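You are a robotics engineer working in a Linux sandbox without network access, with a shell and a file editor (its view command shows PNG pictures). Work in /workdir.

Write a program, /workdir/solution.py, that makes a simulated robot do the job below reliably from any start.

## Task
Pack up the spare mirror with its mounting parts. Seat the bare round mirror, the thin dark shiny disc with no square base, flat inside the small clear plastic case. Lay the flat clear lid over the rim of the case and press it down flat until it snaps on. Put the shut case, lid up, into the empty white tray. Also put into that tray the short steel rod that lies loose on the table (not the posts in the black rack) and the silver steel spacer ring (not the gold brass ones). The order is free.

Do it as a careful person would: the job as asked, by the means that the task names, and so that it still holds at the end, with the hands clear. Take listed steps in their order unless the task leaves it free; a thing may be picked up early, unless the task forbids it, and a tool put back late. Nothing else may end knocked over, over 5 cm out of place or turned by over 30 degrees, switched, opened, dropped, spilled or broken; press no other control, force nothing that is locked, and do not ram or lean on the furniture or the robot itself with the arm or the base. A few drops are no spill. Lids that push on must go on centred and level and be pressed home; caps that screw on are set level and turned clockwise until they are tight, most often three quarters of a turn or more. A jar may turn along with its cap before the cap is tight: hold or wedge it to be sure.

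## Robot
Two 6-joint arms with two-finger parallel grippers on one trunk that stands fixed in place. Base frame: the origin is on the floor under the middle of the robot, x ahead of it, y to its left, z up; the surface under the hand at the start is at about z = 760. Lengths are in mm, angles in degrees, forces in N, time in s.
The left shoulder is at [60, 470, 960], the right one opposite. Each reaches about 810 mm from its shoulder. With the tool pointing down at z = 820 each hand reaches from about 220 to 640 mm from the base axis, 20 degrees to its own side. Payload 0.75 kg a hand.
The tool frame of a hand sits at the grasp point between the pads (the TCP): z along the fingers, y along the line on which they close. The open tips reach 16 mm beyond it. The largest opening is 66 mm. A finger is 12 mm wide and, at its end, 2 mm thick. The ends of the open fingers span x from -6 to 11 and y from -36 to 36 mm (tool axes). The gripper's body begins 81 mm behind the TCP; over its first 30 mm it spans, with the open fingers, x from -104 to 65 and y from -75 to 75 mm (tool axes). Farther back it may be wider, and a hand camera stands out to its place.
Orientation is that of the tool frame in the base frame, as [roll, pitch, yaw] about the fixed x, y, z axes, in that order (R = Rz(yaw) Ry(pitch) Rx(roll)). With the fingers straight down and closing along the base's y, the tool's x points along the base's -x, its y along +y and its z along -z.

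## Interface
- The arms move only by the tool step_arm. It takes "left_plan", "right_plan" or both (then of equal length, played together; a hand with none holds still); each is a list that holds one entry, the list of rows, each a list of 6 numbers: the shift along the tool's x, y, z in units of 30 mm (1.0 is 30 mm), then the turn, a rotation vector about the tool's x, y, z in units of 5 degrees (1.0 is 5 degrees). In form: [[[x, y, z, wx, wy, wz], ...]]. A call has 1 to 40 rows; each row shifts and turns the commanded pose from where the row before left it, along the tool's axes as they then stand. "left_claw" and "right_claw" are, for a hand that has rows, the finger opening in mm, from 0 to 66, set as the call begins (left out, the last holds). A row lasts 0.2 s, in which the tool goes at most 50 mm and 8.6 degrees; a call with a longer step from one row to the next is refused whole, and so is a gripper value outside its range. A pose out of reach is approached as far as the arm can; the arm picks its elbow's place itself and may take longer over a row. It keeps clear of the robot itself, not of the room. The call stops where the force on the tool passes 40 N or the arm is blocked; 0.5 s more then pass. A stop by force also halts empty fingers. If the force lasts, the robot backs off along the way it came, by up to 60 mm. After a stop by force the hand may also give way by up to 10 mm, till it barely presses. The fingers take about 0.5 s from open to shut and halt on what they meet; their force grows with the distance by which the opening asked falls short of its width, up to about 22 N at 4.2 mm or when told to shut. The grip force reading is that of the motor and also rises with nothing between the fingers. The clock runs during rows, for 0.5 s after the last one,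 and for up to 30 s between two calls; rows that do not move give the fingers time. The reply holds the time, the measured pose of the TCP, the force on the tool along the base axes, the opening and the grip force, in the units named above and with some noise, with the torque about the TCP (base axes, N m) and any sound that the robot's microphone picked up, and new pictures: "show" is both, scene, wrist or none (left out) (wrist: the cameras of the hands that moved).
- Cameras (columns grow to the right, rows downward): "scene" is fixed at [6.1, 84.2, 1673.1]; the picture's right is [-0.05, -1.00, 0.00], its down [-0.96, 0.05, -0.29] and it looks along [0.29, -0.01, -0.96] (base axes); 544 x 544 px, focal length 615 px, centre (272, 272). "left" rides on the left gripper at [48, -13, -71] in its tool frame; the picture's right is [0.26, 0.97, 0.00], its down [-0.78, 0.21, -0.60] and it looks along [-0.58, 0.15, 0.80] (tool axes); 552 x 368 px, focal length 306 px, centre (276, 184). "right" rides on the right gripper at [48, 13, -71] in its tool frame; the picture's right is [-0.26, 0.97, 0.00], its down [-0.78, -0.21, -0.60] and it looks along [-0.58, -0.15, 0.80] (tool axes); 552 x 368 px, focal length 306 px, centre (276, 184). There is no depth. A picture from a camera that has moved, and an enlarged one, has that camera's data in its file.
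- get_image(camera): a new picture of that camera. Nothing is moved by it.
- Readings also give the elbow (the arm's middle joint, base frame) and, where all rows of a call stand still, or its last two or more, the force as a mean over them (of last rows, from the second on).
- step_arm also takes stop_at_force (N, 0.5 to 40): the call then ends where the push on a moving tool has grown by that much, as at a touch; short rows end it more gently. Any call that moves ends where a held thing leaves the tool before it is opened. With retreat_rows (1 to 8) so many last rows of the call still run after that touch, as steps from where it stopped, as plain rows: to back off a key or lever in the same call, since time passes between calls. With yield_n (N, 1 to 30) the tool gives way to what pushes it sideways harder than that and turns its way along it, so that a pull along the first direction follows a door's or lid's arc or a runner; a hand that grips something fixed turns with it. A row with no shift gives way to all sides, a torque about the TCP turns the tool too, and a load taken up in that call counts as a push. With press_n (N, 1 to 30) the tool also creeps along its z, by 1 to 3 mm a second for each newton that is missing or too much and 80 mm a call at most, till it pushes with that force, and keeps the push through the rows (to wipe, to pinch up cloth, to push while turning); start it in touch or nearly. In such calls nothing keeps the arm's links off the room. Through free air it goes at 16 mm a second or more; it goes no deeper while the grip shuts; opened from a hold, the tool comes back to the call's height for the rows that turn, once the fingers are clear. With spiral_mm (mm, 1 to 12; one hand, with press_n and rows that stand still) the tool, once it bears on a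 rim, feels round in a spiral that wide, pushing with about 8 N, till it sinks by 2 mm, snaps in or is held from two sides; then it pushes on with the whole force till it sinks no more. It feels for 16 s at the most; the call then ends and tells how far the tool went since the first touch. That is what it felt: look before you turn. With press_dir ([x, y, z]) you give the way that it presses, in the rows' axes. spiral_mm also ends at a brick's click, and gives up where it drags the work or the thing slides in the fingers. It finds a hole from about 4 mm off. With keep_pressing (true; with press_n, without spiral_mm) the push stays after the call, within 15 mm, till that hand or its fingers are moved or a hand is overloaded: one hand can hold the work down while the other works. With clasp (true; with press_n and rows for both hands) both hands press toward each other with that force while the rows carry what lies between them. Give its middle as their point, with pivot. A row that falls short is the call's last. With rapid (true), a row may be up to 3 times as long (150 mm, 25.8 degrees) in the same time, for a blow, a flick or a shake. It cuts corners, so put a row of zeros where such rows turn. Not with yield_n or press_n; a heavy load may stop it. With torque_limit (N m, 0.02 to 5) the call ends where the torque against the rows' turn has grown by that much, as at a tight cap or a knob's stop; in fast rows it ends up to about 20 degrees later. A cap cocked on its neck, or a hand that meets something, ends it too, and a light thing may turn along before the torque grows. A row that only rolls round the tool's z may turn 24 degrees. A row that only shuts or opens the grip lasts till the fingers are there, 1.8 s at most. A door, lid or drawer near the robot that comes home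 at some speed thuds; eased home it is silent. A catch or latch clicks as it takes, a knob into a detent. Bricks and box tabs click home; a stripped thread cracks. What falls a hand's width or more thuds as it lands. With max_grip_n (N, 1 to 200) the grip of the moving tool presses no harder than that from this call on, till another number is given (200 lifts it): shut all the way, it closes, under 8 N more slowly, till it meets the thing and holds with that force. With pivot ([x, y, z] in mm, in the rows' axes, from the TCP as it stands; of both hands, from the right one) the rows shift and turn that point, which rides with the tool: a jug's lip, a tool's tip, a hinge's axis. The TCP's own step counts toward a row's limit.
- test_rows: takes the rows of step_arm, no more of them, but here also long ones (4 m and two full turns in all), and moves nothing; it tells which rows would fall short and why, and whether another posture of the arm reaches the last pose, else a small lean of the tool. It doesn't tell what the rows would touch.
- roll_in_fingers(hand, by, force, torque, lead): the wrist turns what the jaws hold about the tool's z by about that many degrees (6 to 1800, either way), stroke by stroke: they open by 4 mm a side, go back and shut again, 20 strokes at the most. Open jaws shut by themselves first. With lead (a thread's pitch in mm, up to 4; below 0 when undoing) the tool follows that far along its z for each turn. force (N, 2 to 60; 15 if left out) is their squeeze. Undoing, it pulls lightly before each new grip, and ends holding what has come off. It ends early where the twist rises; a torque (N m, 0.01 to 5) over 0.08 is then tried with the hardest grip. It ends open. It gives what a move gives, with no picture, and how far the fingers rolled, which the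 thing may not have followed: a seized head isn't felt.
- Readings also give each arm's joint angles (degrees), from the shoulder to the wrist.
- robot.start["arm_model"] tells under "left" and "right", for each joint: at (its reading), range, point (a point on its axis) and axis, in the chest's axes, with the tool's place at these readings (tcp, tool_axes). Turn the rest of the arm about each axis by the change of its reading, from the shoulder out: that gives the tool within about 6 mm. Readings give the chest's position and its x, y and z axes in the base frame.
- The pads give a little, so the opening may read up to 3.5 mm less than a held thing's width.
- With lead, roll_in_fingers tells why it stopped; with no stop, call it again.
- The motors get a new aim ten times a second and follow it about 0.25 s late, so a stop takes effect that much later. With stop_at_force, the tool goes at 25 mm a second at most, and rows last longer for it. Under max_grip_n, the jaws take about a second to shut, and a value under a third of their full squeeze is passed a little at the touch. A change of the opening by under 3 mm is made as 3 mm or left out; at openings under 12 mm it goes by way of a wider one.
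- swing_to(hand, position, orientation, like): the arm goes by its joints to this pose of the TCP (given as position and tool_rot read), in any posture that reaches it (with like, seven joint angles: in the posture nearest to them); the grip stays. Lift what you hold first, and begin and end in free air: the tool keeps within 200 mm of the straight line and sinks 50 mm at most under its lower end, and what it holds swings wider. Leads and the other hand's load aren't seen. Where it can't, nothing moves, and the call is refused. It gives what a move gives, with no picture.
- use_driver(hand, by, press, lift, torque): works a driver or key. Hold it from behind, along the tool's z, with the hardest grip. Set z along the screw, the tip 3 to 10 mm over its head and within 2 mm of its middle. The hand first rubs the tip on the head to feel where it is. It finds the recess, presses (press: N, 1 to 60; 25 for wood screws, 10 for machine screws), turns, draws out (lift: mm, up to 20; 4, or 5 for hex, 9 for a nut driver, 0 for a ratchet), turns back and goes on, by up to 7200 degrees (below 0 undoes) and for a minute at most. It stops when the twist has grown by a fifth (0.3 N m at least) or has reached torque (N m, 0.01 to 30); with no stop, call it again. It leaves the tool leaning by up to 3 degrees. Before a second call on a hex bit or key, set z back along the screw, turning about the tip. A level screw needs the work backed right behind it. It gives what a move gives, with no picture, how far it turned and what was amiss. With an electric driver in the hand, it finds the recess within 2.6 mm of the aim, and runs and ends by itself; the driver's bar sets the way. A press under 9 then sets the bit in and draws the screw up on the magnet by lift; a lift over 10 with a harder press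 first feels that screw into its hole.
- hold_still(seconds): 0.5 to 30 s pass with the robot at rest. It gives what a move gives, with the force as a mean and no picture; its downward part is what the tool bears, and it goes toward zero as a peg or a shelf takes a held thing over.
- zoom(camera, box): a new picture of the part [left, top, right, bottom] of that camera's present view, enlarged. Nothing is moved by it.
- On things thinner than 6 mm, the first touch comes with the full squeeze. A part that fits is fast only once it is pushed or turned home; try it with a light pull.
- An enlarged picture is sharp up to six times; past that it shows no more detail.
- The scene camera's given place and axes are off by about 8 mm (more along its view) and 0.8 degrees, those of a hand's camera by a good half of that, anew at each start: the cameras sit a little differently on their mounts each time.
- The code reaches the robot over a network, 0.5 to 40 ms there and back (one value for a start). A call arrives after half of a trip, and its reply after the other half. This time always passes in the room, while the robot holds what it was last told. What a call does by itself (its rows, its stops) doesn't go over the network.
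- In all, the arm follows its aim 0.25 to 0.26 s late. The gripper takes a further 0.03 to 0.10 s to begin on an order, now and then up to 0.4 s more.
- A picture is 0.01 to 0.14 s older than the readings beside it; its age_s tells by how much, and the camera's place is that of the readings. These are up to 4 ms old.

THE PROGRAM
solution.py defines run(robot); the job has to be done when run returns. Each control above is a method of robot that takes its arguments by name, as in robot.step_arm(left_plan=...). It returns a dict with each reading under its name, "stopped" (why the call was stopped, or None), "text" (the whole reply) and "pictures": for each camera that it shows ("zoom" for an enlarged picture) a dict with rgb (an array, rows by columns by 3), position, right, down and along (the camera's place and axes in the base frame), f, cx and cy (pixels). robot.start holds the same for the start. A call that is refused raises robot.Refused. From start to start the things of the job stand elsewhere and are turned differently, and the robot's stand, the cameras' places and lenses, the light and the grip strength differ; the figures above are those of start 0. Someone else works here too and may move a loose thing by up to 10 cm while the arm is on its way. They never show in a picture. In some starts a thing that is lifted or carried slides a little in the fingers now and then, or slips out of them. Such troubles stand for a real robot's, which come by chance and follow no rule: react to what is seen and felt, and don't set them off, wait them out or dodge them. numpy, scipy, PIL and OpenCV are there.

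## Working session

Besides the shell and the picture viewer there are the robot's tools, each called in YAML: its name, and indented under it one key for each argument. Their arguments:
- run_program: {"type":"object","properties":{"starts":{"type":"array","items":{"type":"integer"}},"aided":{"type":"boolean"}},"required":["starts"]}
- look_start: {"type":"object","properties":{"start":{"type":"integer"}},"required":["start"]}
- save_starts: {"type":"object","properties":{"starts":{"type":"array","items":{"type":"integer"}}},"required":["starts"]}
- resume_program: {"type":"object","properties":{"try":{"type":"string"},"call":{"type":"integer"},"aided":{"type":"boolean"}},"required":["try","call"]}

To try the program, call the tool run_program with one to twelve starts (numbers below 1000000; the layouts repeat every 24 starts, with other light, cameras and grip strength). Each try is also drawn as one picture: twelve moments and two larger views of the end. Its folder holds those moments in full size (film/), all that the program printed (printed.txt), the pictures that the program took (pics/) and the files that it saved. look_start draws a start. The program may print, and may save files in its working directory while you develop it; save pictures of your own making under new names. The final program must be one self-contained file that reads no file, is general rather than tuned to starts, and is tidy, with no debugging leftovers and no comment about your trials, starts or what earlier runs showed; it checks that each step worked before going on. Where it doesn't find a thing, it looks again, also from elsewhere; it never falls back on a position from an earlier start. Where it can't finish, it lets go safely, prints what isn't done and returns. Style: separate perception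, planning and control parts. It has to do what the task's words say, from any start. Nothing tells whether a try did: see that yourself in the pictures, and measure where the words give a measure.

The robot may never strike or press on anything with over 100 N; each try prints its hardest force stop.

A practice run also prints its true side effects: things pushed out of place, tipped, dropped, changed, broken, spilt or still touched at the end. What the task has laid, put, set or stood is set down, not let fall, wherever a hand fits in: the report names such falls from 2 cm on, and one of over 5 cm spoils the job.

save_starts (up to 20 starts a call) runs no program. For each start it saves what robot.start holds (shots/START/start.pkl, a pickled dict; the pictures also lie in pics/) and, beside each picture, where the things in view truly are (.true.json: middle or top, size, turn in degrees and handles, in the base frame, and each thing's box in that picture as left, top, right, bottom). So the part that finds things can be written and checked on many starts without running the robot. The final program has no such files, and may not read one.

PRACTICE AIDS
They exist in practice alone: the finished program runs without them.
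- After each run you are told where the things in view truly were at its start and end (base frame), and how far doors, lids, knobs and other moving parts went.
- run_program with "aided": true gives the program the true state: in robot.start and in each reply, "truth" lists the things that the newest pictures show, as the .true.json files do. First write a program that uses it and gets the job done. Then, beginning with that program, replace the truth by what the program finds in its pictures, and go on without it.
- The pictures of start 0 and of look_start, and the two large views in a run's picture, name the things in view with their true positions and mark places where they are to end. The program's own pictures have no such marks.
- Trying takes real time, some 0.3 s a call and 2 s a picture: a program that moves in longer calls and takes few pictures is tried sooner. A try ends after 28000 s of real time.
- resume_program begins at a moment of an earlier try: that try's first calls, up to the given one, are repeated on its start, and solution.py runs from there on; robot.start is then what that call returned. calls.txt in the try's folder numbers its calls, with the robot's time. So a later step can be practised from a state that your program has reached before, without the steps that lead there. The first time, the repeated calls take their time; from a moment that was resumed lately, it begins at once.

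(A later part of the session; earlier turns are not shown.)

```bash
cd /workdir; cat src/p5_hand.py src/p6_plan.py
```

```text
# --------------------------------------------------------------------------------------
# Perception: the hands
# --------------------------------------------------------------------------------------
# A hand's frame lies midway between its fingertips. z points up the fingers, y along the
# line on which they close, and the hand camera looks toward +x.

HAND_IN_TOOL = pose(np.diag([-1.0, 1, -1]), (2.8, 0, 17.0))
KNUCKLES = np.array(list(itertools.product((-14, 14), (-50, 50), (72,))), float)
TRUNK_FRONT = 188.0  # down at the table, the robot keeps the knuckles beyond this x


def finger_section(opening, side, height):
    """Corners of a finger at this height over its tip: inner near, inner far, outer far, near."""
    near, far = -4.87 - 0.207 * height, 4.87 + 0.349 * height
    inner = side * (opening / 2 + 0.094 * height)
    outer = side * (opening / 2 + 2.0 + 0.426 * height)
    return np.array([[near, inner, height], [far, inner, height],
                     [far, outer, height], [near, outer, height]])


def finger_outline(opening, height):
    """The fingers' outline as the hand camera sees it; the dark side is always the same."""
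    parts = []
    for side in (-1, 1):
        tip, top = finger_section(opening, side, 0), finger_section(opening, side, height)
        for a, b in ((top[3], tip[3]), (tip[0], tip[1]), (tip[1], top[1])):
            parts.append(strokes([a, b][::-side], 1.0)[1:-1])
    return np.concatenate(parts)


def find_mount(view, mount, opening):
    """The camera's true pose on its hand, from the outline of the open fingers; or None."""
    def sample(image, pixels):
        return cv2.remap(image, pixels.astype(np.float32), None, cv2.INTER_LINEAR,
                         borderMode=cv2.BORDER_REPLICATE)

    def across(wire, camera):
        ends = view.project(wire, camera)
        tangent = ends[:, 1] - ends[:, 0]
        return ends.mean(1), tangent[:, ::-1] * (1, -1) / np.linalg.norm(tangent, axis=1)[:, None]

    grey, wire = view.rgb[..., :2].mean(2), finger_outline(opening, 15)
    _, normal = across(wire, mount)
    shifts = np.array(list(itertools.product(np.arange(-14.0, 14.1), repeat=3)))
    pixels = view.project(wire.mean(1) - shifts[:, None], mount)
    dark = blur(np.clip(grey, 30, 90), 1)
    contrast = (sample(dark, pixels + 2 * normal) - sample(dark, pixels - 2 * normal)).mean(1)
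    twist, prior = np.r_[shifts[contrast.argmax()], 0, 0, 0], np.r_[[4.0] * 3, [0.3 * DEG] * 3]
    offsets = np.arange(-5, 5.1, 0.25)
    for height in (15, 30, 30):
        wire = finger_outline(opening, height)
        middle, normal = across(wire, nudged(mount, twist))
        profiles = sample(grey, middle[:, None] + offsets[:, None] * normal[:, None])
        slopes = ndimage.gaussian_filter1d(profiles, 2.5, axis=1, order=1)
        miss = offsets[slopes.argmax(1)]
        good = (slopes.max(1) > 2.5) & (np.abs(miss) < 4.6) & view.shows(middle, 6)

        def residuals(x):
            moved = view.project(wire.mean(1), nudged(mount, x)) - middle
            return np.r_[(((moved * normal).sum(1) - miss) / np.hypot(0.5, miss))[good], x / prior]

        twist, _ = gauss_newton(residuals, twist, TWIST_STEPS, 2)
    return nudged(mount, twist) if np.mean(good & (np.abs(miss) < 1.1)) > 0.55 else None


def mask_fingers(view, mount, opening):
    """Marks the part of a hand view that the fingers hide."""
    hidden = np.zeros_like(view.valid)
    for side in (-1, 1):
        finger = np.vstack([finger_section(opening, side, height) for height in (0, 62)])
        knuckle = np.array(list(itertools.product(
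            (-18, 20), side * (opening / 2 + np.array([8, 46])), (55, 78))))
        for corners in (finger, knuckle):
            hull = cv2.convexHull(np.rint(view.project(corners, mount)).astype(np.int32))
            cv2.fillConvexPoly(hidden, hull, 1)
    view.valid = 1 - cv2.dilate(hidden, disc(4 * view.f / 306))


class Chain:
    """Kinematics of an arm: between joint readings and the pose that they give the hand."""

    def __init__(self, start, side):
        model = {key: np.array(value) for key, value in start["arm_model"][side].items()}
        chest = pose(np.transpose(start["chest axes"]), start["chest position"])
        self.used = used = np.linalg.norm(model["axis"], axis=1) > 0.5
        self.rest, self.limits = DEG * model["at"][used], DEG * model["range"][used]
        self.points = apply(chest, model["point"][used])
        self.axes = model["axis"][used] @ chest[:3, :3].T
        self.axes /= np.linalg.norm(self.axes, axis=1, keepdims=True)
        tool = pose(Rotation.from_matrix(model["tool_axes"].T).as_matrix(), model["tcp"])
        self.hand = chest @ tool @ HAND_IN_TOOL
        self.shoulder, self.wrist = self.points[1], apply(inverse(self.hand), self.points[4])

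    def forward(self, joints):
        """The hand's pose, and its twist for each joint's turn."""
        moved, axes, points = np.eye(4), [], []
        turns = rot(self.axes * (joints - self.rest)[:, None])
        for axis, point, turn in zip(self.axes, self.points, turns):
            axes.append(moved[:3, :3] @ axis)
            points.append(apply(moved, point))
            moved = moved @ pose(turn, point - turn @ point)
        hand = moved @ self.hand
        return hand, np.hstack([np.cross(axes, hand[:3, 3] - np.array(points)), axes]).T

    def solve(self, hand, near):
        """Joint angles for this pose, or None if it is out of reach."""
        joints = np.array(near, float)
        for _ in range(60):
            now, jac = self.forward(joints)
            step = np.linalg.lstsq(jac, twist_between(now, hand), rcond=None)[0]
            joints += step * min(1, 0.3 / (np.abs(step).max() + 1e-12))
            if np.abs(step).max() < 1e-5:
                return wrap(joints)
        return None

    def posture(self, hand):
        """Joint angles for this pose in the arm's usual posture, or None."""
        def bearing(p):
            return np.angle((apply(p, self.wrist) - self.shoulder)[:2] @ [1, 1j])

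        near = self.rest.copy()
        near[0] += wrap(bearing(hand) - bearing(self.hand)) * self.axes[0, 2]
        rough, jac = self.forward(near)
        near[5] += twist_between(rough, hand)[3:] @ jac[3:, 5]
        return self.solve(hand, near)

    def allows(self, joints):
        margin = 8 * DEG
        return bool(np.all((joints > self.limits[:, 0] + margin) & (joints < self.limits[:, 1] - margin)))


class PoseError:
    """How far a hand truly lies from its reading, learnt from camera fixes.

    A Gaussian process: joint offsets, sag and frame offsets, and a smooth remainder.
    """
    NOISE = np.r_[[0.3] * 3, [0.1 * DEG] * 3]
    REMAINDER = np.r_[[1.2] * 3, [0.3 * DEG] * 3]
    RANGE = DEG * np.array([25, 25, 30, 25, 30, 60])

    def __init__(self, chain):
        self.chain, self.fixes = chain, []
        self.inverse, self.weights = np.zeros((0, 0)), np.zeros(0)

    def _effects(self, joints):
        hand, jac = self.chain.forward(joints)
        frame = np.eye(6)
        frame[:3, 3:] = np.cross(np.eye(3), hand[:3, 3] - (350, 0, TABLE)).T
        return np.hstack([jac * 2 * DEG, jac * jac[2] / 500 * DEG,
                          frame * np.r_[[7] * 3, [0.4 * DEG] * 3],
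                          np.kron(np.eye(2), hand[:3, :3]) * np.r_[[1.5] * 3, [0.5 * DEG] * 3]])

    def _kernel(self, joints, effects):
        blocks = [effects @ other_effects.T + np.diag(self.REMAINDER ** 2)
                  * np.exp(-0.5 * np.sum(((joints - other) / self.RANGE) ** 2))
                  for other, other_effects, _ in self.fixes]
        return np.hstack([np.zeros((6, 0))] + blocks)

    def add(self, joints, true_pose):
        twist = twist_between(self.chain.forward(joints)[0], true_pose)
        self.fixes = self.fixes[-29:] + [(joints, self._effects(joints), twist)]
        age = np.arange(len(self.fixes))[::-1]
        noise = np.outer(1 + np.minimum(age, 2), self.NOISE).ravel()
        kernel = np.vstack([self._kernel(*fix[:2]) for fix in self.fixes])
        self.inverse = np.linalg.inv(kernel + np.diag(noise ** 2))
        self.weights = self.inverse @ np.concatenate([fix[2] for fix in self.fixes])

    def twist(self, joints):
        return self._kernel(joints, self._effects(joints)) @ self.weights

    def joints_for(self, target):
        """Joint readings at which the hand truly has this pose; None if it is out of reach."""
        joints = self.chain.posture(target)
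        for _ in range(3):
            if joints is not None:
                joints = self.chain.solve(nudged(target, -self.twist(joints)), joints)
        return joints if joints is not None and self.chain.allows(joints) else None

    def doubt(self, joints):
        """How far off the corrected position may still be."""
        effects = self._effects(joints)
        kernel = self._kernel(joints, effects)
        spread = effects @ effects.T + np.diag(self.REMAINDER ** 2) - kernel @ self.inverse @ kernel.T
        return float(np.sqrt(np.diag(spread)[:2].max()))


# --------------------------------------------------------------------------------------
# Planning: which arm takes a thing, how, and where exactly it goes
# --------------------------------------------------------------------------------------

@dataclass(frozen=True)
class Grip:
    """How a kind of thing is held; always across its width."""
    tip: float  # height of the fingertips over its foot
    opening: float  # on the way down to it
    release: float  # on letting go
    force: float
    back: float = 0.0  # the hand stands back from the middle, so its camera sees both ends


GRIPS = {MIRROR: Grip(1.8, 42, 33, 15), SPACER: Grip(3.5, 42, 34, 15), ROD: Grip(3.0, 30, 22, 18),
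         LID: Grip(2.4, 66, 64, 12, back=7), CASE: Grip(7.0, 66, 60, 14)}
LEANS = np.array([0, -8, 8, -16]) * DEG  # about the line on which the fingers close
LID_HOME = 18.0  # the foot of a lid that is snapped on, over that of the case
LID_REST = 20.3  # and of one that only lies on the case
CARRY = TABLE + 40  # underside of a carried thing: over all else, yet low in case it slips
STRAY = 100.0  # how far someone may have moved a thing
SHARED = 562.0  # within this of both shoulders, either arm works with ease
EASY = 12.0  # a plan that costs more is worth a detour by way of the shared zone


@dataclass(frozen=True, eq=False)
class Plan:
    side: str
    grasp: np.ndarray  # the hand's pose in the thing's frame
    cost: float


def penalty(value, soft, hard, weight):
    """Nothing up to `soft`, rising to `weight` at `hard`, and infinite beyond."""
    share = np.maximum((value - soft) / (hard - soft), 0)
    return np.where(share > 1, np.inf, weight * share ** 2)


def spread(poses, points):
    return np.einsum("nij,pj->npi", poses[:, :3, :3], points) + poses[:, None, :3, 3]


def finger_points(opening):
    sections = np.array([finger_section(opening, side, height)
                         for side in (-1, 1) for height in range(0, 29, 4)])
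    return np.concatenate([sections, (sections + np.roll(sections, 1, 1)) / 2]).reshape(-1, 3)


def clearance(points, obstacles):
    """How near each set of points comes to the things, or their walls, that reach up to it."""
    least = np.full(len(points), 50.0)
    for other in obstacles:
        gap, share = other.distance(points[..., :2]), (points[..., 2] - other.foot) / other.kind.height
        if other.kind in WALL:
            gap = np.maximum(gap, -gap - WALL[other.kind] - TAPER[other.kind] * (1 - share))
        least = np.minimum(least, np.where(share < 1.1, gap, 50).min(1))
    return least


def is_in(thing, container):
    """True if a thing's whole footprint lies within the container."""
    return bool(container.distance(apply(thing.pose, footprint(thing.kind))[:, :2]).max() < 0)


def grasps(kind):
    """The ways to hold a thing: turned about the vertical, and leaning to gain reach."""
    grip = GRIPS[kind]
    turns = np.arange(0, 360, 15 if kind.round else 180) * DEG
    return np.array([pose(rot_z(turn), (0, 0, grip.tip + 4 * abs(lean)))
                     @ pose(rot([0, lean, 0]), (-grip.back, 0, 0))
                     for turn in turns for lean in LEANS])


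class Planner:
    """Weighs hand poses and resting places by reach, view and room."""
    BODY = at_height(Grid((-62, -75), (108, 76), 24).points().reshape(-1, 2), 98)

    def __init__(self, errors, clutter, front):
        self.errors, self.front = errors, front
        self.chains = {side: error.chain for side, error in errors.items()}
        self.clutter = cKDTree(np.vstack([clutter, [(1e4, 0)]]))

    def _crowding(self, points, reach):
        """The share of each set of points that is near things which are not of the job."""
        return np.mean(self.clutter.query(points[..., :2], distance_upper_bound=reach)[0] < reach, 1)

    def reaches(self, side, hand):
        """True if the arm can take up this pose down at the table."""
        joints = self.errors[side].joints_for(hand)
        return (joints is not None
                and apply(self.chains[side].forward(joints)[0], KNUCKLES)[:, 0].min() > TRUNK_FRONT)

    def _ranked(self, side, hands, costs, count):
        """The indices of the cheapest hand poses that the arm reaches."""
        order = np.argsort(costs, kind="stable")[:60]
        return list(itertools.islice(
            (k for k in order if np.isfinite(costs[k]) and self.reaches(side, hands[k])), count))

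    def hand_cost(self, side, hands, opening, obstacles):
        chain = self.chains[side]
        wrist = spread(hands, chain.wrist[None])[:, 0] - chain.shoulder
        reach = np.linalg.norm(wrist, axis=1)
        roll = wrap(heading(hands) - np.arctan2(wrist[:, 1], wrist[:, 0]))
        cost = (penalty(reach, 528, 586, 14) + penalty(-reach, -260, -170, 8)
                + penalty(np.abs(roll), 120 * DEG, 158 * DEG, 4)
                + penalty(np.abs(heading(hands)), 45 * DEG, 181 * DEG, 8)
                + penalty(TRUNK_FRONT - spread(hands, KNUCKLES)[..., 0].min(1), -16, 14, 10)
                + 300 * (1 - hands[:, 2, 2]))
        usable = np.isfinite(cost)
        fingers = spread(hands[usable], finger_points(opening))
        cost[usable] += (penalty(-clearance(fingers, obstacles), -12, -0.5, 8)
                         + 4 * self._crowding(fingers[:, ::9], 18)
                         + 10 * self._crowding(spread(hands[usable], self.BODY), 25))
        return cost

    def _table_cost(self, kind, poses, obstacles):
        """How badly these poses on the bare table suit a thing."""
        points = spread(poses, footprint(kind))
        cost = (penalty(-clearance(points, obstacles), -25, -3, 6) + 30 * self._crowding(points[:, ::5], 22)
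                + penalty(self.front - points[..., 0].min(1), -40, -12, 4))
        for other in obstacles:
            cost[other.distance(poses[:, :2, 3]) < 0] = np.inf
        return cost

    def goals(self, kind, base, things):
        """Poses at which a thing could be set down on this base, and their costs.

        With no base, they lie on the table where both arms reach.
        """
        turns = np.arange(0, 360, 15 if kind.round else 30 if base is None else 90) * DEG
        obstacles = [other for other in things.values() if other.kind not in riders(kind, things)]
        if base is None:
            frame, places = np.eye(4), at_height(Grid((230, -90), (400, 91), 15).points(), TABLE)
        elif kind is LID:
            seats = [pose(rot_z(turn), (0, 0, LID_REST)) for turn in (0, np.pi)]
            return things[CASE].pose @ seats, np.zeros(2)
        elif base is CASE:
            frame, places = things[CASE].pose, at_height([(0, 0)], FLOOR[CASE])
        else:
            along, across = ((28, 33), (0, 4)) if kind is CASE else ((24, 32, 40), (17, 23, 29))
            places = [(a * x, b * y) for x in along for y in across for a in (-1, 1) for b in (-1, 1)]
            frame, places = things[TRAY].pose, at_height(np.unique(places, axis=0), FLOOR[TRAY])
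        poses = frame @ [pose(rot_z(turn), place) for place in places.reshape(-1, 3) for turn in turns]
        if base is None:
            cost = self._table_cost(kind, poses, obstacles)
            for chain in self.chains.values():
                cost += penalty(np.linalg.norm(poses[:, :2, 3] - chain.shoulder[:2], axis=1), 510, SHARED - 8, 3)
        else:
            cost = penalty(-clearance(spread(poses, footprint(kind)), obstacles), -12, -3, 6)
        if base is TRAY:
            ends = (poses[:, :3, 3] - frame[:3, 3]) @ frame[:3, 0]
            for other in obstacles:
                if other.kind in (ROD, SPACER) and kind is not CASE and is_in(other, things[TRAY]):
                    cost += 4 * (ends * apply(inverse(frame), other.pose[:3, 3])[0] < 0)
        best = np.argsort(cost, kind="stable")[:500]
        best = best[np.isfinite(cost[best])]
        return poses[best], cost[best]

    def _best_place(self, side, kind, grasp, poses, cost, things):
        """The best of these poses for a thing that is held like this, and its whole cost."""
        ignored = riders(kind, things) + [CASE] * (kind is LID)
        obstacles = [other for other in things.values() if other.kind not in ignored]
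        cost = cost + self.hand_cost(side, poses @ grasp, GRIPS[kind].release, obstacles)
        for k in self._ranked(side, poses @ grasp, cost, 1):
            return poses[k], float(cost[k])
        return None, np.inf

    def best_goal(self, side, kind, grasp, base, things, near=None):
        """Where to set down a thing that is held like this; it rather keeps to the pose `near`."""
        poses, cost = self.goals(kind, base, things)
        if near is not None:
            cost = cost + np.minimum(np.linalg.norm(poses[:, :2, 3] - near[:2, 3], axis=1) / 4
                                     + np.abs(wrap(heading(poses) - heading(near))) / (8 * DEG), 2)
        return self._best_place(side, kind, grasp, poses, cost, things)[0]

    def transfer(self, kind, base, things, avoid=()):
        """The cheapest way to take a thing to this base; its cost is infinite if there is none.

        `avoid` lists hand poses that have been tried in vain.
        """
        thing, options = things[kind], grasps(kind)
        poses, goal_cost = self.goals(kind, base, things)
        obstacles = [other for other in things.values() if other.kind not in riders(kind, things)
                     and not (other.kind is CASE and kind is LID and thing.foot > TABLE + 10)]
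        hands, best = thing.pose @ options, Plan("", np.eye(4), np.inf)
        for side in self.chains:
            costs = self.hand_cost(side, hands, GRIPS[kind].opening, obstacles)
            for hand in avoid:
                costs += 2.5 * ((np.linalg.norm(hands[:, :2, 3] - hand[:2, 3], axis=1) < 25)
                                & (np.abs(wrap(heading(hands) - heading(hand))) < 40 * DEG))
            for lean in LEANS:
                hopeful = np.where((np.resize(LEANS, len(costs)) == lean) & (costs < best.cost), costs, np.inf)
                for k in self._ranked(side, hands, hopeful, 1 if kind.round else 2):
                    cost = costs[k] + self._best_place(side, kind, options[k], poses, goal_cost, things)[1]
                    if cost < best.cost:
                        best = Plan(side, options[k], cost)
        return best

    def refuge(self, side, load, grasp, things, astray):
        """A place on the table for a held thing, best out of the range of one that is `astray`."""
        kind = load.kind
        places = at_height(Grid((235, -300), (420, 330), 20).points().reshape(-1, 2), TABLE)
        poses = np.array([pose(rot_z(load.yaw + turn), place) for place in places for turn in (0, -0.6, 0.6)])
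        cost = (self._table_cost(kind, poses, [things[other] for other in things if other not in riders(kind, things)])
                + np.linalg.norm(poses[:, :2, 3] - load.xy, axis=1) / 100)
        if astray is not None:
            cost += np.maximum(STRAY + kind.length / 2 - astray.distance(poses[:, :2, 3]), 0) / 8
        return self._best_place(side, kind, grasp, poses, cost, things)[0]

    def standpoints(self, side, kind, goal, grasp, base, things, view, mount):
        """Poses for a held thing near its goal, from which the camera shows the base past it.

        `view` tells which part of the camera's picture the fingers and the thing leave free.
        """
        offsets = at_height(Grid((-144, -108), (49, 109), 12).points().reshape(-1, 2), 0)
        offsets = offsets @ rot_z(heading(goal @ grasp)).T
        poses = np.array([pose(goal[:3, :3], (*goal[:2, 3], CARRY) + offset) for offset in offsets])
        rim = box_wire(base.kind.length, base.kind.width, base.kind.height, 5, 3.0)
        lengthwise, rim = np.abs(rim[:, 1, 0] - rim[:, 0, 0]) > 0.1, apply(base.pose, rim.mean(1))
        merit = []
        for camera in poses @ grasp @ mount:
            shown = view.shows(view.project(rim, camera), 12) & view.shows(view.project(rim - (0, 0, 8), camera))
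            sharpness = shown * (120 / np.linalg.norm(rim - camera[:3, 3], axis=1)) ** 2
            merit.append(min(sharpness[lengthwise].sum(), sharpness[~lengthwise].sum()))
        below = spread(poses, footprint(kind)) * (1, 1, 0) + (0, 0, TABLE)
        cost = (40 / (np.array(merit) + 1) + np.linalg.norm(offsets, axis=1) / 80
                + self.hand_cost(side, poses @ grasp, kind.width, []) / 2
                + 30 * self._crowding(below[:, ::5], 22) + 8 * (below[..., 0].min(1) < self.front + 10))
        if kind is LID:  # what lies under it shows through and blurs its outline
            for other in things.values():
                cost += {LID: 0, CASE: 10}.get(other.kind, 3) * (other.distance(below[..., :2]).min(1) < 8)
        ranked = []
        while len(ranked) < 3 and np.isfinite(cost).any():
            ranked.append(poses[cost.argmin()])
            cost[np.linalg.norm(offsets - offsets[cost.argmin()], axis=1) < 30] = np.inf
        return ranked

    def lookout(self, place):
        """The side and the pose of a hand that looks over the table from this place, or None."""
        hands = np.array([pose(rot_z(turn), place) for turn in np.arange(-40, 41, 20) * DEG])
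        costs = {side: self.hand_cost(side, hands, 66, []) + np.abs(heading(hands)) for side in self.chains}
        side = min(costs, key=lambda side: costs[side].min())
        return (side, hands[costs[side].argmin()]) if np.isfinite(costs[side]).any() else None

    def is_shared(self, thing):
        """True if both arms work on this thing with ease."""
        return all(np.linalg.norm(thing.xy - chain.shoulder[:2]) < SHARED for chain in self.chains.values())


def riders(kind, things):
    """The kinds of the things that move along with this one, itself included."""
    if kind not in FLOOR or kind not in things:
        return [kind]
    base = things[kind]
    return [other.kind for other in things.values()
            if other is base or (other.foot > base.foot + 1 and base.distance(other.xy) < 0)]
```

```bash
cd /workdir; cat src/p7_arm.py; cat tools/env.py tools/ed.py tools/see.py tools/cmp.py; ls /tmp/*.py
```

```text
# --------------------------------------------------------------------------------------
# Control: one arm
# --------------------------------------------------------------------------------------

STILL = [0.0] * 6


class Arm:
    """Moves a hand to true poses, against the joints' friction and the readings' errors."""
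    FRICTION = DEG * np.array([0.13, 1.2, 0.38, 0.13, 0.22, 0.24])  # a joint trails its aim by this
    STIFFNESS = 1000 * np.array([300, 300, 550, 70, 70, 70])  # N mm for each radian that it gives

    def __init__(self, robot, side):
        self.robot, self.side = robot, side
        self.chain = Chain(robot.start, side)
        self.error = PoseError(self.chain)
        self.mount = None  # the camera's pose in the hand's frame
        self.held = None  # what the fingers hold, in the hand's frame
        self.slack = np.zeros(6)  # how far each joint's aim leads it now
        self.strain = np.zeros(6)  # and how much farther, where the last move was held up
        self.snapped = False  # whether a snap has been heard since the last grip
        self._read(robot.start)

    def _read(self, reply):
        side = self.side
        turn = Rotation.from_euler("xyz", reply[f"{side}_tool_rot"], degrees=True).as_matrix()
        self.reading = pose(turn, reply[f"{side}_position"]) @ HAND_IN_TOOL
        rough = DEG * np.array(reply[f"{side}_joint angles"])[self.chain.used]
        fine = self.chain.solve(self.reading, rough)
        self.joints = rough if fine is None else fine
        self.opening, self.force = reply[f"{side}_width"], np.array(reply[f"{side}_force"])

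    def _step(self, rows, opening=None, **options):
        if opening is not None:
            options[f"{self.side}_claw"] = float(np.clip(opening, 0, 66))
        try:
            reply = self.robot.step_arm(**{f"{self.side}_plan": [rows]}, **options)
        except self.robot.Refused as refusal:
            raise Trouble(f"the {self.side} arm refused a move: {refusal}") from refusal
        self._read(reply)
        self.snapped |= "snap" in str(reply.get("heard"))
        return reply

    @property
    def pose(self):
        """Where the hand truly is, as far as is known."""
        return nudged(self.reading, self.error.twist(self.joints))

    @property
    def load(self):
        """The held thing, in the base frame."""
        return Thing(self.held.kind, self.pose @ self.held.pose)

    def is_holding(self):
        """True if the fingers stand at the width of what they are to hold."""
        return self.held is not None and -4.5 < self.opening - self.held.kind.width < 2.5

    def _line(self, start, end, speed):
        """Joint angles along a straight line of the hand, eased at both ends."""
        a, b = self.chain.forward(start)[0], self.chain.forward(end)[0]
        shift = b[:3, 3] - a[:3, 3]
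        size = max(np.linalg.norm(shift) / speed, np.abs(end - start).max() / (7 * DEG))
        errors = self.error.twist(start)[:3], self.error.twist(end)[:3]
        path = []
        for share in (1 - np.cos(np.linspace(0, np.pi, int(1.6 * size) + 3)[1:])) / 2:
            rough = start + share * (end - start)
            bow = (1 - share) * errors[0] + share * errors[1] - self.error.twist(rough)[:3]
            turn = self.chain.forward(rough)[0][:3, :3]
            fine = self.chain.solve(pose(turn, a[:3, 3] + share * shift + bow), rough)
            path.append(fine if fine is not None and self.chain.allows(fine) else rough)
        return path

    def _led(self, path):
        """Aims that lead each joint along the path by its friction, and the last directions."""
        lead, turned, anchor = self.slack, np.zeros(6), path[0]
        aims = [path[0] + lead]
        for before, after in zip(path, path[1:]):
            moving = np.abs(after - anchor) > 0.03 * DEG
            turned = np.where(moving, np.sign(after - anchor), turned)
            anchor = np.where(moving, after, anchor)
            lead = np.where(moving, turned * self.FRICTION, lead)
            if np.abs(before + lead - aims[-1]).max() > 0.5 * DEG:
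                aims.append(before + lead)
            aims.append(after + lead)
        return aims, turned

    def _rows(self, aims):
        """Rows that take the commanded pose through these aims."""
        tools = [self.chain.forward(aim)[0] @ inverse(HAND_IN_TOOL) for aim in aims]
        rows = []
        for start, end in zip(tools, tools[1:]):
            whole = twist_between(start, end)
            count = 1 + int(max(np.linalg.norm(whole[:3]) / 46, np.linalg.norm(whole[3:]) / (8.2 * DEG)))
            for k in range(count):
                step = inverse(nudged(start, whole * k / count)) @ nudged(start, whole * (k + 1) / count)
                rows.append(np.r_[step[:3, 3] / 30, rotvec(step[:3, :3]) / (5 * DEG)].tolist())
        return rows

    def move(self, *targets, speed=35.0, opening=None):
        """Goes in straight lines through these poses, at up to `speed` mm a row."""
        path = [self.joints]
        for target in targets:
            joints = self.error.joints_for(target)
            if joints is None:
                raise Trouble(f"the {self.side} arm cannot reach {target[:3, 3].round()}")
            path += self._line(path[-1], joints, speed)
        aims, turned = self._led(path)
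        rows = self._rows(aims)
        for first in range(0, len(rows), 40):
            stopped = self._step(rows[first:first + 40], opening)["stopped"]
            if stopped:
                self.slack = np.zeros(6)
                raise Trouble(f"the {self.side} arm was stopped: {stopped}")
        slack = np.clip(aims[-1] - self.joints, -self.FRICTION, self.FRICTION)
        self.strain = aims[-1] - self.joints - slack
        went = (turned != 0) & (np.abs(self.joints - path[0]) > 0.03 * DEG)
        self.slack = slack + 0.7 * went * (turned * self.FRICTION - slack)

    def lower(self, target):
        """Goes down to a pose in short steps, until it is there or rests on something."""
        pushes = []
        for level in (4.5, 4.5, 2, 2, 0, 0, 0, 0):
            off = self.pose[:3, 3] - target[:3, 3]
            if off[2] < level + 0.6 and np.linalg.norm(off[:2]) < (1.3 if level else 2):
                continue
            height = np.clip(off[2], 0, level)
            self.move(raised(target, height), speed=5)
            pushes.append(self.force[2])
            lag = self.pose[2, 3] - target[2, 3] - height
            if lag > 0.7 and pushes[-1] > np.clip(pushes[0], 3, 15) + 7:
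                aim = self.joints + self.slack
                self._step(self._rows([aim + self.strain, aim]))
                self.strain = np.zeros(6)
                return
        if np.linalg.norm(self.pose[:3, 3] - target[:3, 3]) > 5:
            raise Trouble(f"the {self.side} hand does not get down to {target[:3, 3].round()}")

    def rise(self, height, speed=15):
        """Goes straight up until the fingertips are about this high."""
        for _ in range(3):
            if self.pose[2, 3] < height - 5:
                self.move(raised(self.pose, height - self.pose[2, 3]), speed=speed)

    def open(self, opening):
        self._step([STILL] * 3, opening)
        self.held = None

    def grip(self, force):
        self._step([STILL] * 6, 0, max_grip_n=force)
        self.snapped = False

    def press(self, forces):
        """Presses straight down with these forces in turn until something snaps; then eases off.

        The joints give unequally, so each is led by its own share of the load. Else the hand
        would also push outward.
        """
        rest, levers = self.joints, -self.chain.forward(self.joints)[1][2]
        lead = np.where(np.abs(levers) > 50, np.sign(levers) * self.FRICTION, self.slack)
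        aims = [rest + self.slack + self.strain]
        for force in forces:
            aims.append(rest + lead + force * levers / self.STIFFNESS)
            stopped = self._step(self._rows(aims[-2:]) + [STILL])["stopped"]
            if stopped or self.snapped:
                break
        self._step([STILL] if stopped else self._rows([aims[-1], (aims[-1] + rest) / 2, rest]))
        self.slack = self.strain = np.zeros(6)

    def look(self, board):
        """A picture of the hand camera, which also tells where the hand truly is.

        Returns None until the camera has seen its own fingers and the table's holes.
        """
        view = View(self._step([STILL], show="wrist")["pictures"][self.side])
        if self.mount is None:
            self.mount = find_mount(view, inverse(self.reading) @ view.pose, self.opening)
        if self.mount is None:
            return None
        view.pose = self.pose @ self.mount
        mask_fingers(view, self.mount, self.opening)
        if board.locate(view, min(14, 2 + self.error.doubt(self.joints))):
            self.error.add(self.joints, view.pose @ inverse(self.mount))
            view.pose = self.pose @ self.mount
        return view if self.error.fixes else None
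import glob,sys,pickle,json,time
sys.path.insert(0,'/workdir/tools')
from plot import plot
from mont import mont
for _f in sorted(glob.glob('/workdir/src/p*.py')): exec(compile(open(_f).read(),_f,'exec'))
np.set_printoptions(precision=2,suppress=True,linewidth=200)
def bgr(im): return np.ascontiguousarray(np.clip(im,0,255).astype(np.uint8)[...,::-1])
def dots(im,P,col=(0,255,0),r=1):
    for p in np.reshape(P,(-1,2)):
        if np.all(np.abs(p)<5000): cv2.circle(im,(int(round(p[0]*8)),int(round(p[1]*8))),int(r*8),col,-1,cv2.LINE_AA,3)
    return im
def read_pose(r,h): return pose(Rotation.from_euler('xyz',r[h+'_tool_rot'],degrees=True).as_matrix(),r[h+'_position'])
def crop(v,wire,size=340,pad=1.25,gamma=True,col=(0,255,0)):
    px=v.project(wire).mean(1);c=(px.min(0)+px.max(0))/2;h=max((px.max(0)-px.min(0)).max()/2*pad,10)
    k=size/(2*h);M=np.array([[k,0,size/2-k*c[0]],[0,k,size/2-k*c[1]]])
    im=cv2.warpAffine(v.rgb,M,(size,size),flags=cv2.INTER_CUBIC)
    if gamma:
        lo,hi=np.percentile(im,[1,99.5]);im=(im-lo*.7)/(hi-lo*.7+1)*255
    return dots(bgr(im),px@M[:,:2].T+M[:,2],col,r=1)
NAMES={'round mirror':'MIRROR','clear optics case':'CASE','optics case lid':'LID','steel post':'ROD','steel spacer':'SPACER','drying tray':'TRAY'}
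def truths(lst):
    out={}
    for e in lst:
        if 'centre' in e and e['name'] in NAMES:
            k=globals()[NAMES[e['name']]];out[k]=lying(k,e['centre'][:2],(e['yaw']+(90 if k is ROD else 0))*DEG,e['foot_top_z'][0])
    return out
def layout(n):
    out={}
    for m in (n%24,n%24+24):
        for c in('scene','left','right'):
            try: out.update(truths(json.load(open(f'/workdir/shots/{m}/pics/000_{c}.true.json'))['things']))
            except OSError: pass
    return out
KN={k.name:k for k in KINDS}
def load_run(name):
    """log of a try; adds to every logged call the files of its pictures"""
    d=glob.glob(f'/workdir/runs/{name}*')[0];L=pickle.load(open(d+'/log.pkl','rb'))
    files=sorted((f for f in glob.glob(d+'/pics/*.png') if not f.split('/')[-1].startswith('000')),key=lambda f:(int(f.split('/')[-1].split('_')[0]),f));it=iter(files)
    for n,k,r in L['log']:
        for c,p in r['pictures'].items():
            p['file']=next(it);assert p['file'].endswith(c+'.png'),(p['file'],c)
    L['dir']=d
    return L
def get_view(L,e):
    p=L['log'][e['call']-1][2]['pictures'][e['side']]
    v=View({**p,'rgb':cv2.imread(p['file'])[...,::-1]});v.pose=e['pose'];mask_fingers(v,e['mount'],e['opening']);return v
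def true_things(r):
    return {NAMES[e['name']]:e for e in (r.get('truth') or []) if e['name'] in NAMES and 'centre' in e}
def frame_of(L):
    """2D rigid map board frame -> base frame, from things at rest that were seen"""
    A,B=[],[]
    for e in L['views']:
        if e.get('ok') and e['kind'] not in('tray',):
            k=KN[e['kind']];t=true_things(L['log'][e['call']-1][2]).get([n for n in NAMES.values() if globals()[n] is k][0])
            if t: A.append(e['thing'][:2,3]);B.append(t['centre'][:2])
    A,B=np.array(A)@[1,1j],np.array(B)@[1,1j];w=np.ones(len(A))
    for _ in range(5):
        a,b=np.average(A,weights=w),np.average(B,weights=w);s=(w*(B-b)*np.conj(A-a)).sum()/(w*abs(A-a)**2).sum();w=1/(0.5+abs((A-a)*s+b-B)**2)
    return (lambda p:(p[0]+1j*p[1]-a)*s+b),s
def kname(k): return [n for n in NAMES.values() if globals()[n] is k][0]
class Replay:
    """a robot that gives back the logged scene pictures from a call on"""
    def __init__(s,L,i): s.L,s.i=L,i
    def _next(s,**k):
        r=s.L['log'][s.i][2];s.i+=1
        return {'pictures':{c:{**p,'rgb':cv2.imread(p['file'])[...,::-1]} for c,p in r['pictures'].items()}}
    get_image=zoom=_next
PLACES=Grid((200, -260), (541, 441), 20).points().reshape(-1, 2)
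def surveys(L):
    """(call, view, board) for each survey of a try"""
    board=None
    for i,(n,k,r) in enumerate(L['log']):
        if n=='get_image':
            v=photograph(Replay(L,i),PLACES,board and board.scene_pose);board=board or Board([v],BOARD)
            yield i+1,v,board
def sub(f, a, b):
    f='/workdir/src/'+f if '/' not in f else f
    s=open(f).read(); assert s.count(a)==1,(f,a,s.count(a))
    open(f,'w').write(s.replace(a,b))
def between(f, a, b, new):
    """replace from the start of a up to the start of b (b=None: the end)"""
    f='/workdir/src/'+f if '/' not in f else f
    s=open(f).read(); assert s.count(a)==1,(f,a,s.count(a)); i=s.index(a); j=len(s) if b is None else s.index(b,i+1)
    open(f,'w').write(s[:i]+new+s[j:])
"""see.py run call... : overlays of the looks at these calls"""
exec(open('/workdir/tools/env.py').read())
L=load_run(sys.argv[1]);calls=[int(x) for x in sys.argv[2:]];ims=[];k=1.4 if len(calls)>1 else 2.6
for e in L['views']:
    if e['call'] in calls:
        v=get_view(L,e);im=bgr(cv2.resize(v.rgb,None,fx=k,fy=k,interpolation=cv2.INTER_CUBIC))
        def draw(t,col): dots(im,(v.project(apply(t.pose,t.wire(v))).mean(1)+.5)*k-.5,col,1.1)
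        if 'kind' in e: draw(Thing(KN[e['kind']],e['thing']),(0,255,0) if e['ok'] else (0,0,255))
        if e.get('load'): draw(Thing(KN[e['load'][0]],e['load'][1]),(255,0,255))
        cv2.putText(im,f"#{e['call']} {e.get('kind')}",(5,18),0,0.6,(0,255,255),2);ims.append(im)
mont(ims,min(2,len(ims)),'/workdir/v/a.png')
"""cmp.py run [kinds]: estimates against the truth (aided tries)"""
exec(open('/workdir/tools/env.py').read())
L=load_run(sys.argv[1]);M,s=frame_of(L);only=sys.argv[2:]
print('scale',round(abs(s),4),'turn',round(np.angle(s)/DEG,2))
def line(call,tag,k,p):
    t=true_things(L['log'][call-1][2]).get(kname(k))
    if only and not any(o in k.name for o in only): return
    if not t: return
    c=apply(p,[0,0,k.height/2]);d=M(c)-(t['centre'][0]+1j*t['centre'][1]);dy=0 if k.round else wrap(heading(p)+np.angle(s)-(t['yaw']+90*(k is ROD))*DEG,np.pi)/DEG
    print(f"#{call:3d} {tag} {k.name:11s} true {t['centre']} y{t['yaw']:.0f} t{t['tilt']}  err {d.real:5.1f} {d.imag:5.1f} {c[2]-t['centre'][2]:5.1f} y{dy:5.1f} t{np.arccos(min(1,p[2,2]))/DEG:.1f}")
rows=[]
for e in L['views']:
    if e.get('load'): rows.append((e['call'],'held',KN[e['load'][0]],e['load'][1]))
    if e.get('ok'): rows.append((e['call'],'seen',KN[e['kind']],e['thing']))
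for e in L.get('spots',[]):
    if e['ok']: rows.append((e['call'],'spot',KN[e['kind']],e['thing']))
for r in sorted(rows,key=lambda r:r[0]): line(*r)
/tmp/a1.py
/tmp/a2.py
/tmp/a3.py
/tmp/a4.py
/tmp/a5.py
/tmp/a6.py
/tmp/b1.py
/tmp/b2.py
/tmp/b3.py
/tmp/b4.py
/tmp/c1.py
/tmp/c2.py
/tmp/c3.py
/tmp/c4.py
/tmp/c5.py
/tmp/d1.py
/tmp/d2.py
/tmp/d3.py
/tmp/d4.py
/tmp/d5.py
/tmp/e1.py
/tmp/e2.py
/tmp/e3.py
/tmp/e4.py
/tmp/f1.py
/tmp/f2.py
/tmp/h1.py
/tmp/k1.py
/tmp/k2.py
/tmp/mv.py
/tmp/p1.py
/tmp/r1.py
/tmp/r2.py
/tmp/s1.py
/tmp/s2.py
/tmp/t.py
/tmp/t2.py
/tmp/t3.py
/tmp/t4.py
/tmp/t5.py
/tmp/t6.py
/tmp/t7.py
/tmp/t8.py
/tmp/t9.py
```

```bash
cd /workdir; for s in 22 26; do echo == $s; grep -v 'lowered\|  held' runs/020_start$s/trace.txt | cut -c1-190 | head -90; done
```

```text
== 22
#10   spot tray: (394.6,331.3,760.0 y1.6 t0.0) s0.96
#10   spot case: (442.2,18.6,760.0 y49.9 t0.0) s1.00
#10   spot lid: (356.8,-91.4,760.0 y89.4 t0.0) s1.00
#10   spot rod: (322.4,64.8,760.0 y130.8 t0.0) s1.00
#10   spot spacer ring: (345.3,209.7,760.0 y0.0 t0.0) s1.00
#10   spot mirror: NO
#14   spot mirror: (254.5,-49.4,760.0 y0.0 t0.0) s1.00
#14 PLAN mirror -> case left cost 15.2
#20   l sees mirror: (254.1,-49.2,759.9 y0.0 t0.0) moved 0.5 s0.98 v1.00 hand (252.2,-46.8,800.1 y-45.1 t7.7) 
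#22   l sees mirror: (254.3,-49.3,759.9 y0.0 t0.0) moved 0.2 s0.97 v1.00 hand (254.7,-48.1,767.9 y-44.9 t7.8) 
#28   grip w24.1
#32   l sees case: (442.2,18.6,760.0 y49.7 t0.0) moved 0.0 s0.97 v0.58 hand (428.5,47.6,800.4 y-24.6 t8.3) 
#35   is_gone case False
#43   l sees mirror: (442.8,18.7,764.0 y-24.9 t0.0) moved 1.0 s0.97 v1.00 hand (443.2,18.0,806.3 y-24.2 t8.5) 
#43 PLAN lid -> None right cost 1.2
#47   r sees lid: (356.8,-91.6,760.0 y89.5 t0.0) moved 0.2 s0.95 v1.00 hand (358.0,-119.7,801.8 y89.8 t1.4) 
#49   r sees lid: (356.8,-91.5,759.9 y89.4 t0.0) moved 0.1 s0.96 v1.00 hand (357.2,-99.2,770.9 y89.0 t0.3) 
#53   grip w51.3
#63   r sees lid: (275.2,0.1,760.0 y-0.2 t0.0) moved 0.4 s0.95 v1.00 hand (255.1,-0.4,807.1 y-0.4 t0.4) 
#63 PLAN spacer ring -> tray left cost 0.0
#67   l sees spacer ring: (345.1,209.7,760.0 y0.0 t0.0) moved 0.1 s0.98 v1.00 hand (345.4,216.3,798.2 y0.6 t1.1) 
#69   l sees spacer ring: (345.1,209.7,759.9 y0.0 t0.0) moved 0.1 s0.97 v1.00 hand (344.6,210.1,773.8 y-0.3 t0.5) 
#73   grip w24.0
#77   l sees tray: (394.6,331.3,760.0 y1.6 t0.0) kept 0.0 s0.96 v1.00 hand (348.1,344.4,806.6 y-43.4 t0.6) 
#80   is_gone tray False
#88   l sees spacer ring: (361.9,313.9,763.8 y-43.3 t0.0) moved 0.2 s0.75 v1.00 hand (364.2,312.9,809.6 y-43.1 t0.5) 
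#88 PLAN rod -> tray left cost 0.1
#90   l sees rod: (322.6,64.6,759.9 y130.7 t0.0) moved 0.3 s0.93 v1.00 hand (318.2,71.8,800.3 y-49.1 t1.2) 
#92   l sees rod: (322.6,64.7,759.9 y130.6 t0.0) moved 0.1 s0.88 v1.00 hand (321.5,65.9,776.1 y-49.5 t0.2) 
#96   grip w11.6
#100   l sees tray: (394.6,331.3,760.0 y1.6 t0.0) kept 0.0 s0.96 v1.00 hand (349.1,338.4,804.5 y1.5 t1.3) 
#103   is_gone tray False
#110   l sees rod: (371.1,350.3,763.8 y-178.4 t0.0) moved 3.5 s0.39 v0.99 hand (367.2,353.0,809.7 y1.9 t0.9) 
#110 PLAN lid -> case right cost 18.9
#114   r sees lid: (275.3,0.1,760.0 y-0.1 t0.0) moved 0.1 s0.95 v1.00 hand (254.6,-6.2,795.4 y-0.2 t7.9) 
#116   r sees lid: (275.3,0.0,760.0 y0.0 t0.0) moved 0.1 s0.95 v1.00 hand (268.0,0.1,769.2 y0.1 t7.9) 
#121   grip w51.3
#125   r sees case: (442.7,18.0,760.0 y49.5 t0.0) moved 0.8 s1.00 v0.90 hand (349.7,-69.7,803.2 y49.4 t8.1) 
#128   is_just_there lid True
#128   is_just_there case True
#133 !! the right arm cannot reach [443.  19. 798.]
#145   spot tray: (394.6,331.4,760.1 y1.7 t0.0) s0.93
#145   spot case: (443.4,18.5,760.1 y49.7 t0.0) s0.99
#145   spot lid: (439.2,22.6,780.3 y50.0 t0.0) s0.97
#145   spot rod: (369.3,350.5,763.9 y-178.5 t0.0) s0.41
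#145   spot spacer ring: (362.3,314.2,763.8 y-43.3 t0.0) s0.93
#145   spot mirror: NO
#147   spot mirror: NO
#152   spot mirror: NO
#154   spot mirror: NO
#158   spot mirror: NO
#160   spot mirror: NO
#162   spot mirror: NO
#164   spot mirror: NO
#168   spot mirror: NO
#170   spot mirror: NO
#170 !! the mirror is nowhere to be seen
#172 !! the mirror is not in the case; the lid is not snapped on; the case is not in the tray
== 26
#8   spot tray: (390.1,210.3,760.0 y84.7 t0.0) s0.92
#8   spot case: (334.7,70.1,760.0 y53.0 t0.0) s1.00
#8   spot lid: (341.7,-148.1,760.0 y89.1 t0.0) s1.00
#8   spot rod: (441.2,-58.7,760.0 y28.8 t0.0) s1.00
#8   spot spacer ring: (272.2,-4.1,760.0 y0.0 t0.0) s1.00
#8   spot mirror: (221.4,-113.2,760.0 y0.0 t0.0) s0.99
#8 PLAN case -> None left cost 3.7
#12   l sees case: (334.6,70.3,760.0 y52.7 t0.0) moved 0.3 s1.00 v1.00 hand (324.5,56.4,804.8 y53.4 t0.1) 
#14   l sees case: (334.4,70.2,760.0 y52.6 t0.0) moved 0.3 s1.00 v0.97 hand (336.1,69.9,787.0 y52.3 t0.1) 
#18   grip w49.3
#27   l sees case: (334.7,15.4,760.0 y-59.6 t0.0) moved 0.5 s1.00 v1.00 hand (328.4,29.7,805.2 y-60.0 t0.3) 
#27 PLAN mirror -> case right cost 5.4
#33   r sees mirror: (221.2,-112.9,760.0 y0.0 t0.0) moved 0.4 s0.99 v1.00 hand (218.0,-114.8,802.8 y0.2 t0.8) 
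#35   r sees mirror: (220.7,-113.2,760.0 y0.0 t0.0) moved 0.5 s0.72 v1.00 hand (221.0,-113.3,770.8 y0.0 t0.2) 
#40   grip w24.1
#44   r sees case: (335.1,15.5,760.0 y-59.3 t0.0) moved 0.4 s0.95 v0.71 hand (357.6,-29.1,797.3 y30.0 t0.1) 
#47   is_gone case False
#55   r sees mirror: (335.0,15.7,764.0 y30.7 t0.0) moved 0.7 s0.98 v1.00 hand (334.8,15.9,807.9 y30.9 t0.4) 
#55 PLAN lid -> case right cost 4.0
#57   r sees lid: (341.8,-148.3,760.0 y88.8 t0.0) moved 0.2 s0.98 v1.00 hand (339.5,-168.7,808.8 y89.0 t0.6) 
#59   r sees lid: (341.7,-148.2,759.9 y88.9 t0.0) moved 0.1 s0.92 v1.00 hand (343.6,-156.3,769.8 y89.1 t0.1) 
#65   grip w51.3
#69   r sees case: (335.0,15.3,760.0 y-59.6 t0.0) moved 0.3 s0.98 v0.36 hand (301.1,-49.9,799.8 y-59.3 t1.1) 
#72   is_just_there lid True
#72   is_just_there case True
#88    {}  F [-10.0, -16.6, 5.5] p [343.5, 15.8, 802.7]
#89    {}  F [9.2, 16.1, 12.4] p [343.7, 15.8, 802.5]
#90    {}  F [4.6, 7.5, 13.1] p [343.7, 15.9, 802.5]
#91    {}  F [6.2, 10.2, 14.4] p [343.7, 15.8, 802.5]
#92    {}  F [-5.3, -10.6, 14.4] p [343.7, 15.8, 802.5]
#93    {}  F [-9.0, -14.6, 15.1] p [343.7, 15.8, 802.5]
#94    {}  F [8.3, 16.2, 19.7] p [343.8, 15.7, 802.4]
#95    {}  F [8.1, 14.7, 23.3] p [343.8, 15.6, 802.4]
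#96    {}  F [-2.7, -4.4, 21.4] p [343.8, 15.5, 802.4]
#97    {}  F [-10.8, -18.1, 22.8] p [343.8, 15.6, 802.4]
#98    {}  F [9.1, 14.2, 32.3] p [344.0, 15.8, 802.3]
#99    {}  F [-8.7, -16.1, 29.1] p [344.0, 15.9, 802.3]
#100    {}  F [5.4, 5.6, 33.3] p [344.0, 15.9, 802.3]
#101    {}  F [-8.6, -13.9, 34.1] p [344.0, 15.9, 802.3]
#102    {'stopped': 'stopped in row 2 (right hand): the force on the tool passed its limit at 42 N (the readings are from after the stop); the commanded pose is now the measured one', 'stopp
#103    {'heard': 'snap'}  F [-0.1, -0.1, -8.1] p [343.0, 14.6, 822.1]
#106   r sees lid: (335.5,16.1,780.3 y-59.8 t0.0) moved 1.5 s0.97 v1.00 hand (329.1,28.8,813.1 y-59.7 t0.3) 
#106 PLAN lid -> case left cost 0.2
#110   l sees lid: (334.7,15.7,780.3 y-59.3 t0.0) moved 0.9 s0.99 v1.00 hand (326.6,41.8,797.0 y-59.9 t1.8) 
#112   l sees lid: (334.4,15.9,780.4 y-60.5 t0.0) moved 0.4 s0.96 v1.00 hand (331.2,23.9,789.9 y-59.4 t0.7) 
#115   grip w51.3
#119   l sees case: NO hand (376.8,61.9,803.6 y-60.9 t0.2) 
#121   l sees case: NO hand (287.9,124.6,808.4 y-60.2 t0.3) 
#123   l sees case: NO hand (257.5,103.4,804.4 y-60.6 t0.3) 
#123 !! the case is not where it was
#127    {'stopped': 'stopped in row 3 (left hand): the force on the tool passed its limit at 40 N (the readings are from after the stop); the commanded pose is now the measured one', 'stoppe
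#127 !! the left arm was stopped: stopped in row 3 (left hand): the force on the tool passed its limit at 40 N (the readings are from after the stop); the commanded pose is now the measured 
#132    {'stopped': 'stopped in row 6 (left hand): the force on the tool passed its limit at 48 N (the readings are from after the stop); the commanded pose is now the measured one', 'stoppe
#132 !! the left arm was stopped: stopped in row 6 (left hand): the force on the tool passed its limit at 48 N (the readings are from after the stop); the commanded pose is now the measured 
#141   spot tray: (390.1,210.3,760.1 y84.7 t0.0) s0.93
#141   spot case: NO
#141   spot lid: (265.6,84.7,760.0 y-59.6 t0.0) s0.99
#141   spot rod: (441.1,-58.7,760.0 y28.8 t0.0) s0.98
#141   spot spacer ring: (272.2,-4.1,760.0 y0.0 t0.0) s1.00
#141   spot mirror: NO
#143   spot case: (258.7,85.7,760.0 y-60.2 t0.0) s1.00
#143   spot mirror: (257.9,85.6,763.9 y29.8 t0.0) s0.98
#143 PLAN case -> None left cost 10.5
#145   l sees case: (257.8,85.6,760.0 y-59.9 t0.0) moved 0.8 s0.98 v1.00 hand (250.3,100.1,804.4 y-60.3 t0.2) 
#147   l sees case: (257.8,85.6,760.2 y-60.3 t0.0) moved 0.0 s0.96 v0.98 hand (257.4,85.6,785.2 y-59.7 t0.2) 
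#151   grip w52.2
#161   l sees case: (333.8,14.3,760.1 y-60.0 t0.0) moved 1.9 s0.98 v1.00 hand (327.6,28.5,804.9 y-60.0 t0.3) 
#161 PLAN lid -> case left cost 0.2
#163   l sees lid: NO hand (254.6,103.3,809.0 y-59.4 t0.5) 
#165   l sees lid: NO hand (235.5,132.2,830.9 y-59.3 t1.2) 
#167   l sees lid: NO hand (246.6,117.6,827.2 y-34.4 t0.7) 
#167 !! the lid is not where it was
#175   spot tray: (390.1,210.3,760.1 y84.7 t0.0) s0.94
#175   spot case: (334.3,14.2,760.1 y-60.2 t0.0) s0.97
#175   spot lid: NO
#175   spot rod: (441.1,-58.7,760.0 y28.8 t0.0) s0.99
#175   spot spacer ring: (272.2,-4.1,760.0 y0.0 t0.0) s1.00
#175   spot mirror: (334.6,14.1,764.0 y29.8 t0.0) s0.92
#177   spot lid: NO
#181   spot lid: NO
#183   spot lid: NO
#187   spot lid: NO
#189   spot lid: NO
#191   spot lid: NO
#193   spot lid: NO
#197   spot lid: NO
#199   spot lid: NO
#199 !! the lid is nowhere to be seen
#199 PLAN spacer ring -> tray left cost 0.0
#203   l sees spacer ring: (272.1,-3.9,760.0 y0.0 t0.0) moved 0.3 s1.00 v1.00 hand (274.6,3.7,793.5 y-0.1 t2.1) 
```

```bash
cd /workdir; for f in runs/0{16,19,20}_*/trace.txt; do awk '/PLAN/{p=$3" "$4" "$5} /grip w/{print p, $3}' $f; done | sort | uniq -c | awk '{printf "%s; ", $0} END{print ""}' | tr -s ' '; rm -rf runs/012* runs/013* runs/014* runs/015* runs/017* runs/018*; du -sh runs; df -h /workdir | tail -1
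```

```text
 1 case -> None w49.1; 101 case -> None w49.2; 7 case -> None w49.3; 2 case -> None w49.4; 5 case -> None w49.5; 1 case -> None w50.1; 1 case -> None w52.2; 1 case -> tray w49.1; 7 case -> tray w49.2; 9 case -> tray w49.3; 3 case -> tray w49.4; 1 case -> tray w49.5; 1 case -> tray w49.6; 1 lid -> None w51.3; 1 lid -> case w51.2; 10 lid -> case w51.3; 10 lid -> case w51.4; 4 lid -> case w51.5; 1 mirror -> None w24.0; 1 mirror -> case w0.0; 1 mirror -> case w23.7; 9 mirror -> case w23.8; 3 mirror -> case w24.0; 4 mirror -> case w24.1; 4 mirror -> case w24.2; 1 mirror -> case w24.3; 2 mirror -> case w24.4; 2 rod -> None w11.3; 3 rod -> None w11.5; 1 rod -> None w11.6; 1 rod -> tray w11.2; 4 rod -> tray w11.3; 4 rod -> tray w11.4; 10 rod -> tray w11.5; 5 rod -> tray w11.6; 3 spacer ring -> w23.7; 6 spacer ring -> w23.8; 2 spacer ring -> w23.9; 8 spacer ring -> w24.0; 5 spacer ring -> w24.1; 3 spacer ring -> w24.2; 
745M	runs
/dev/vda        252G  3.7G   78G   5% /
```

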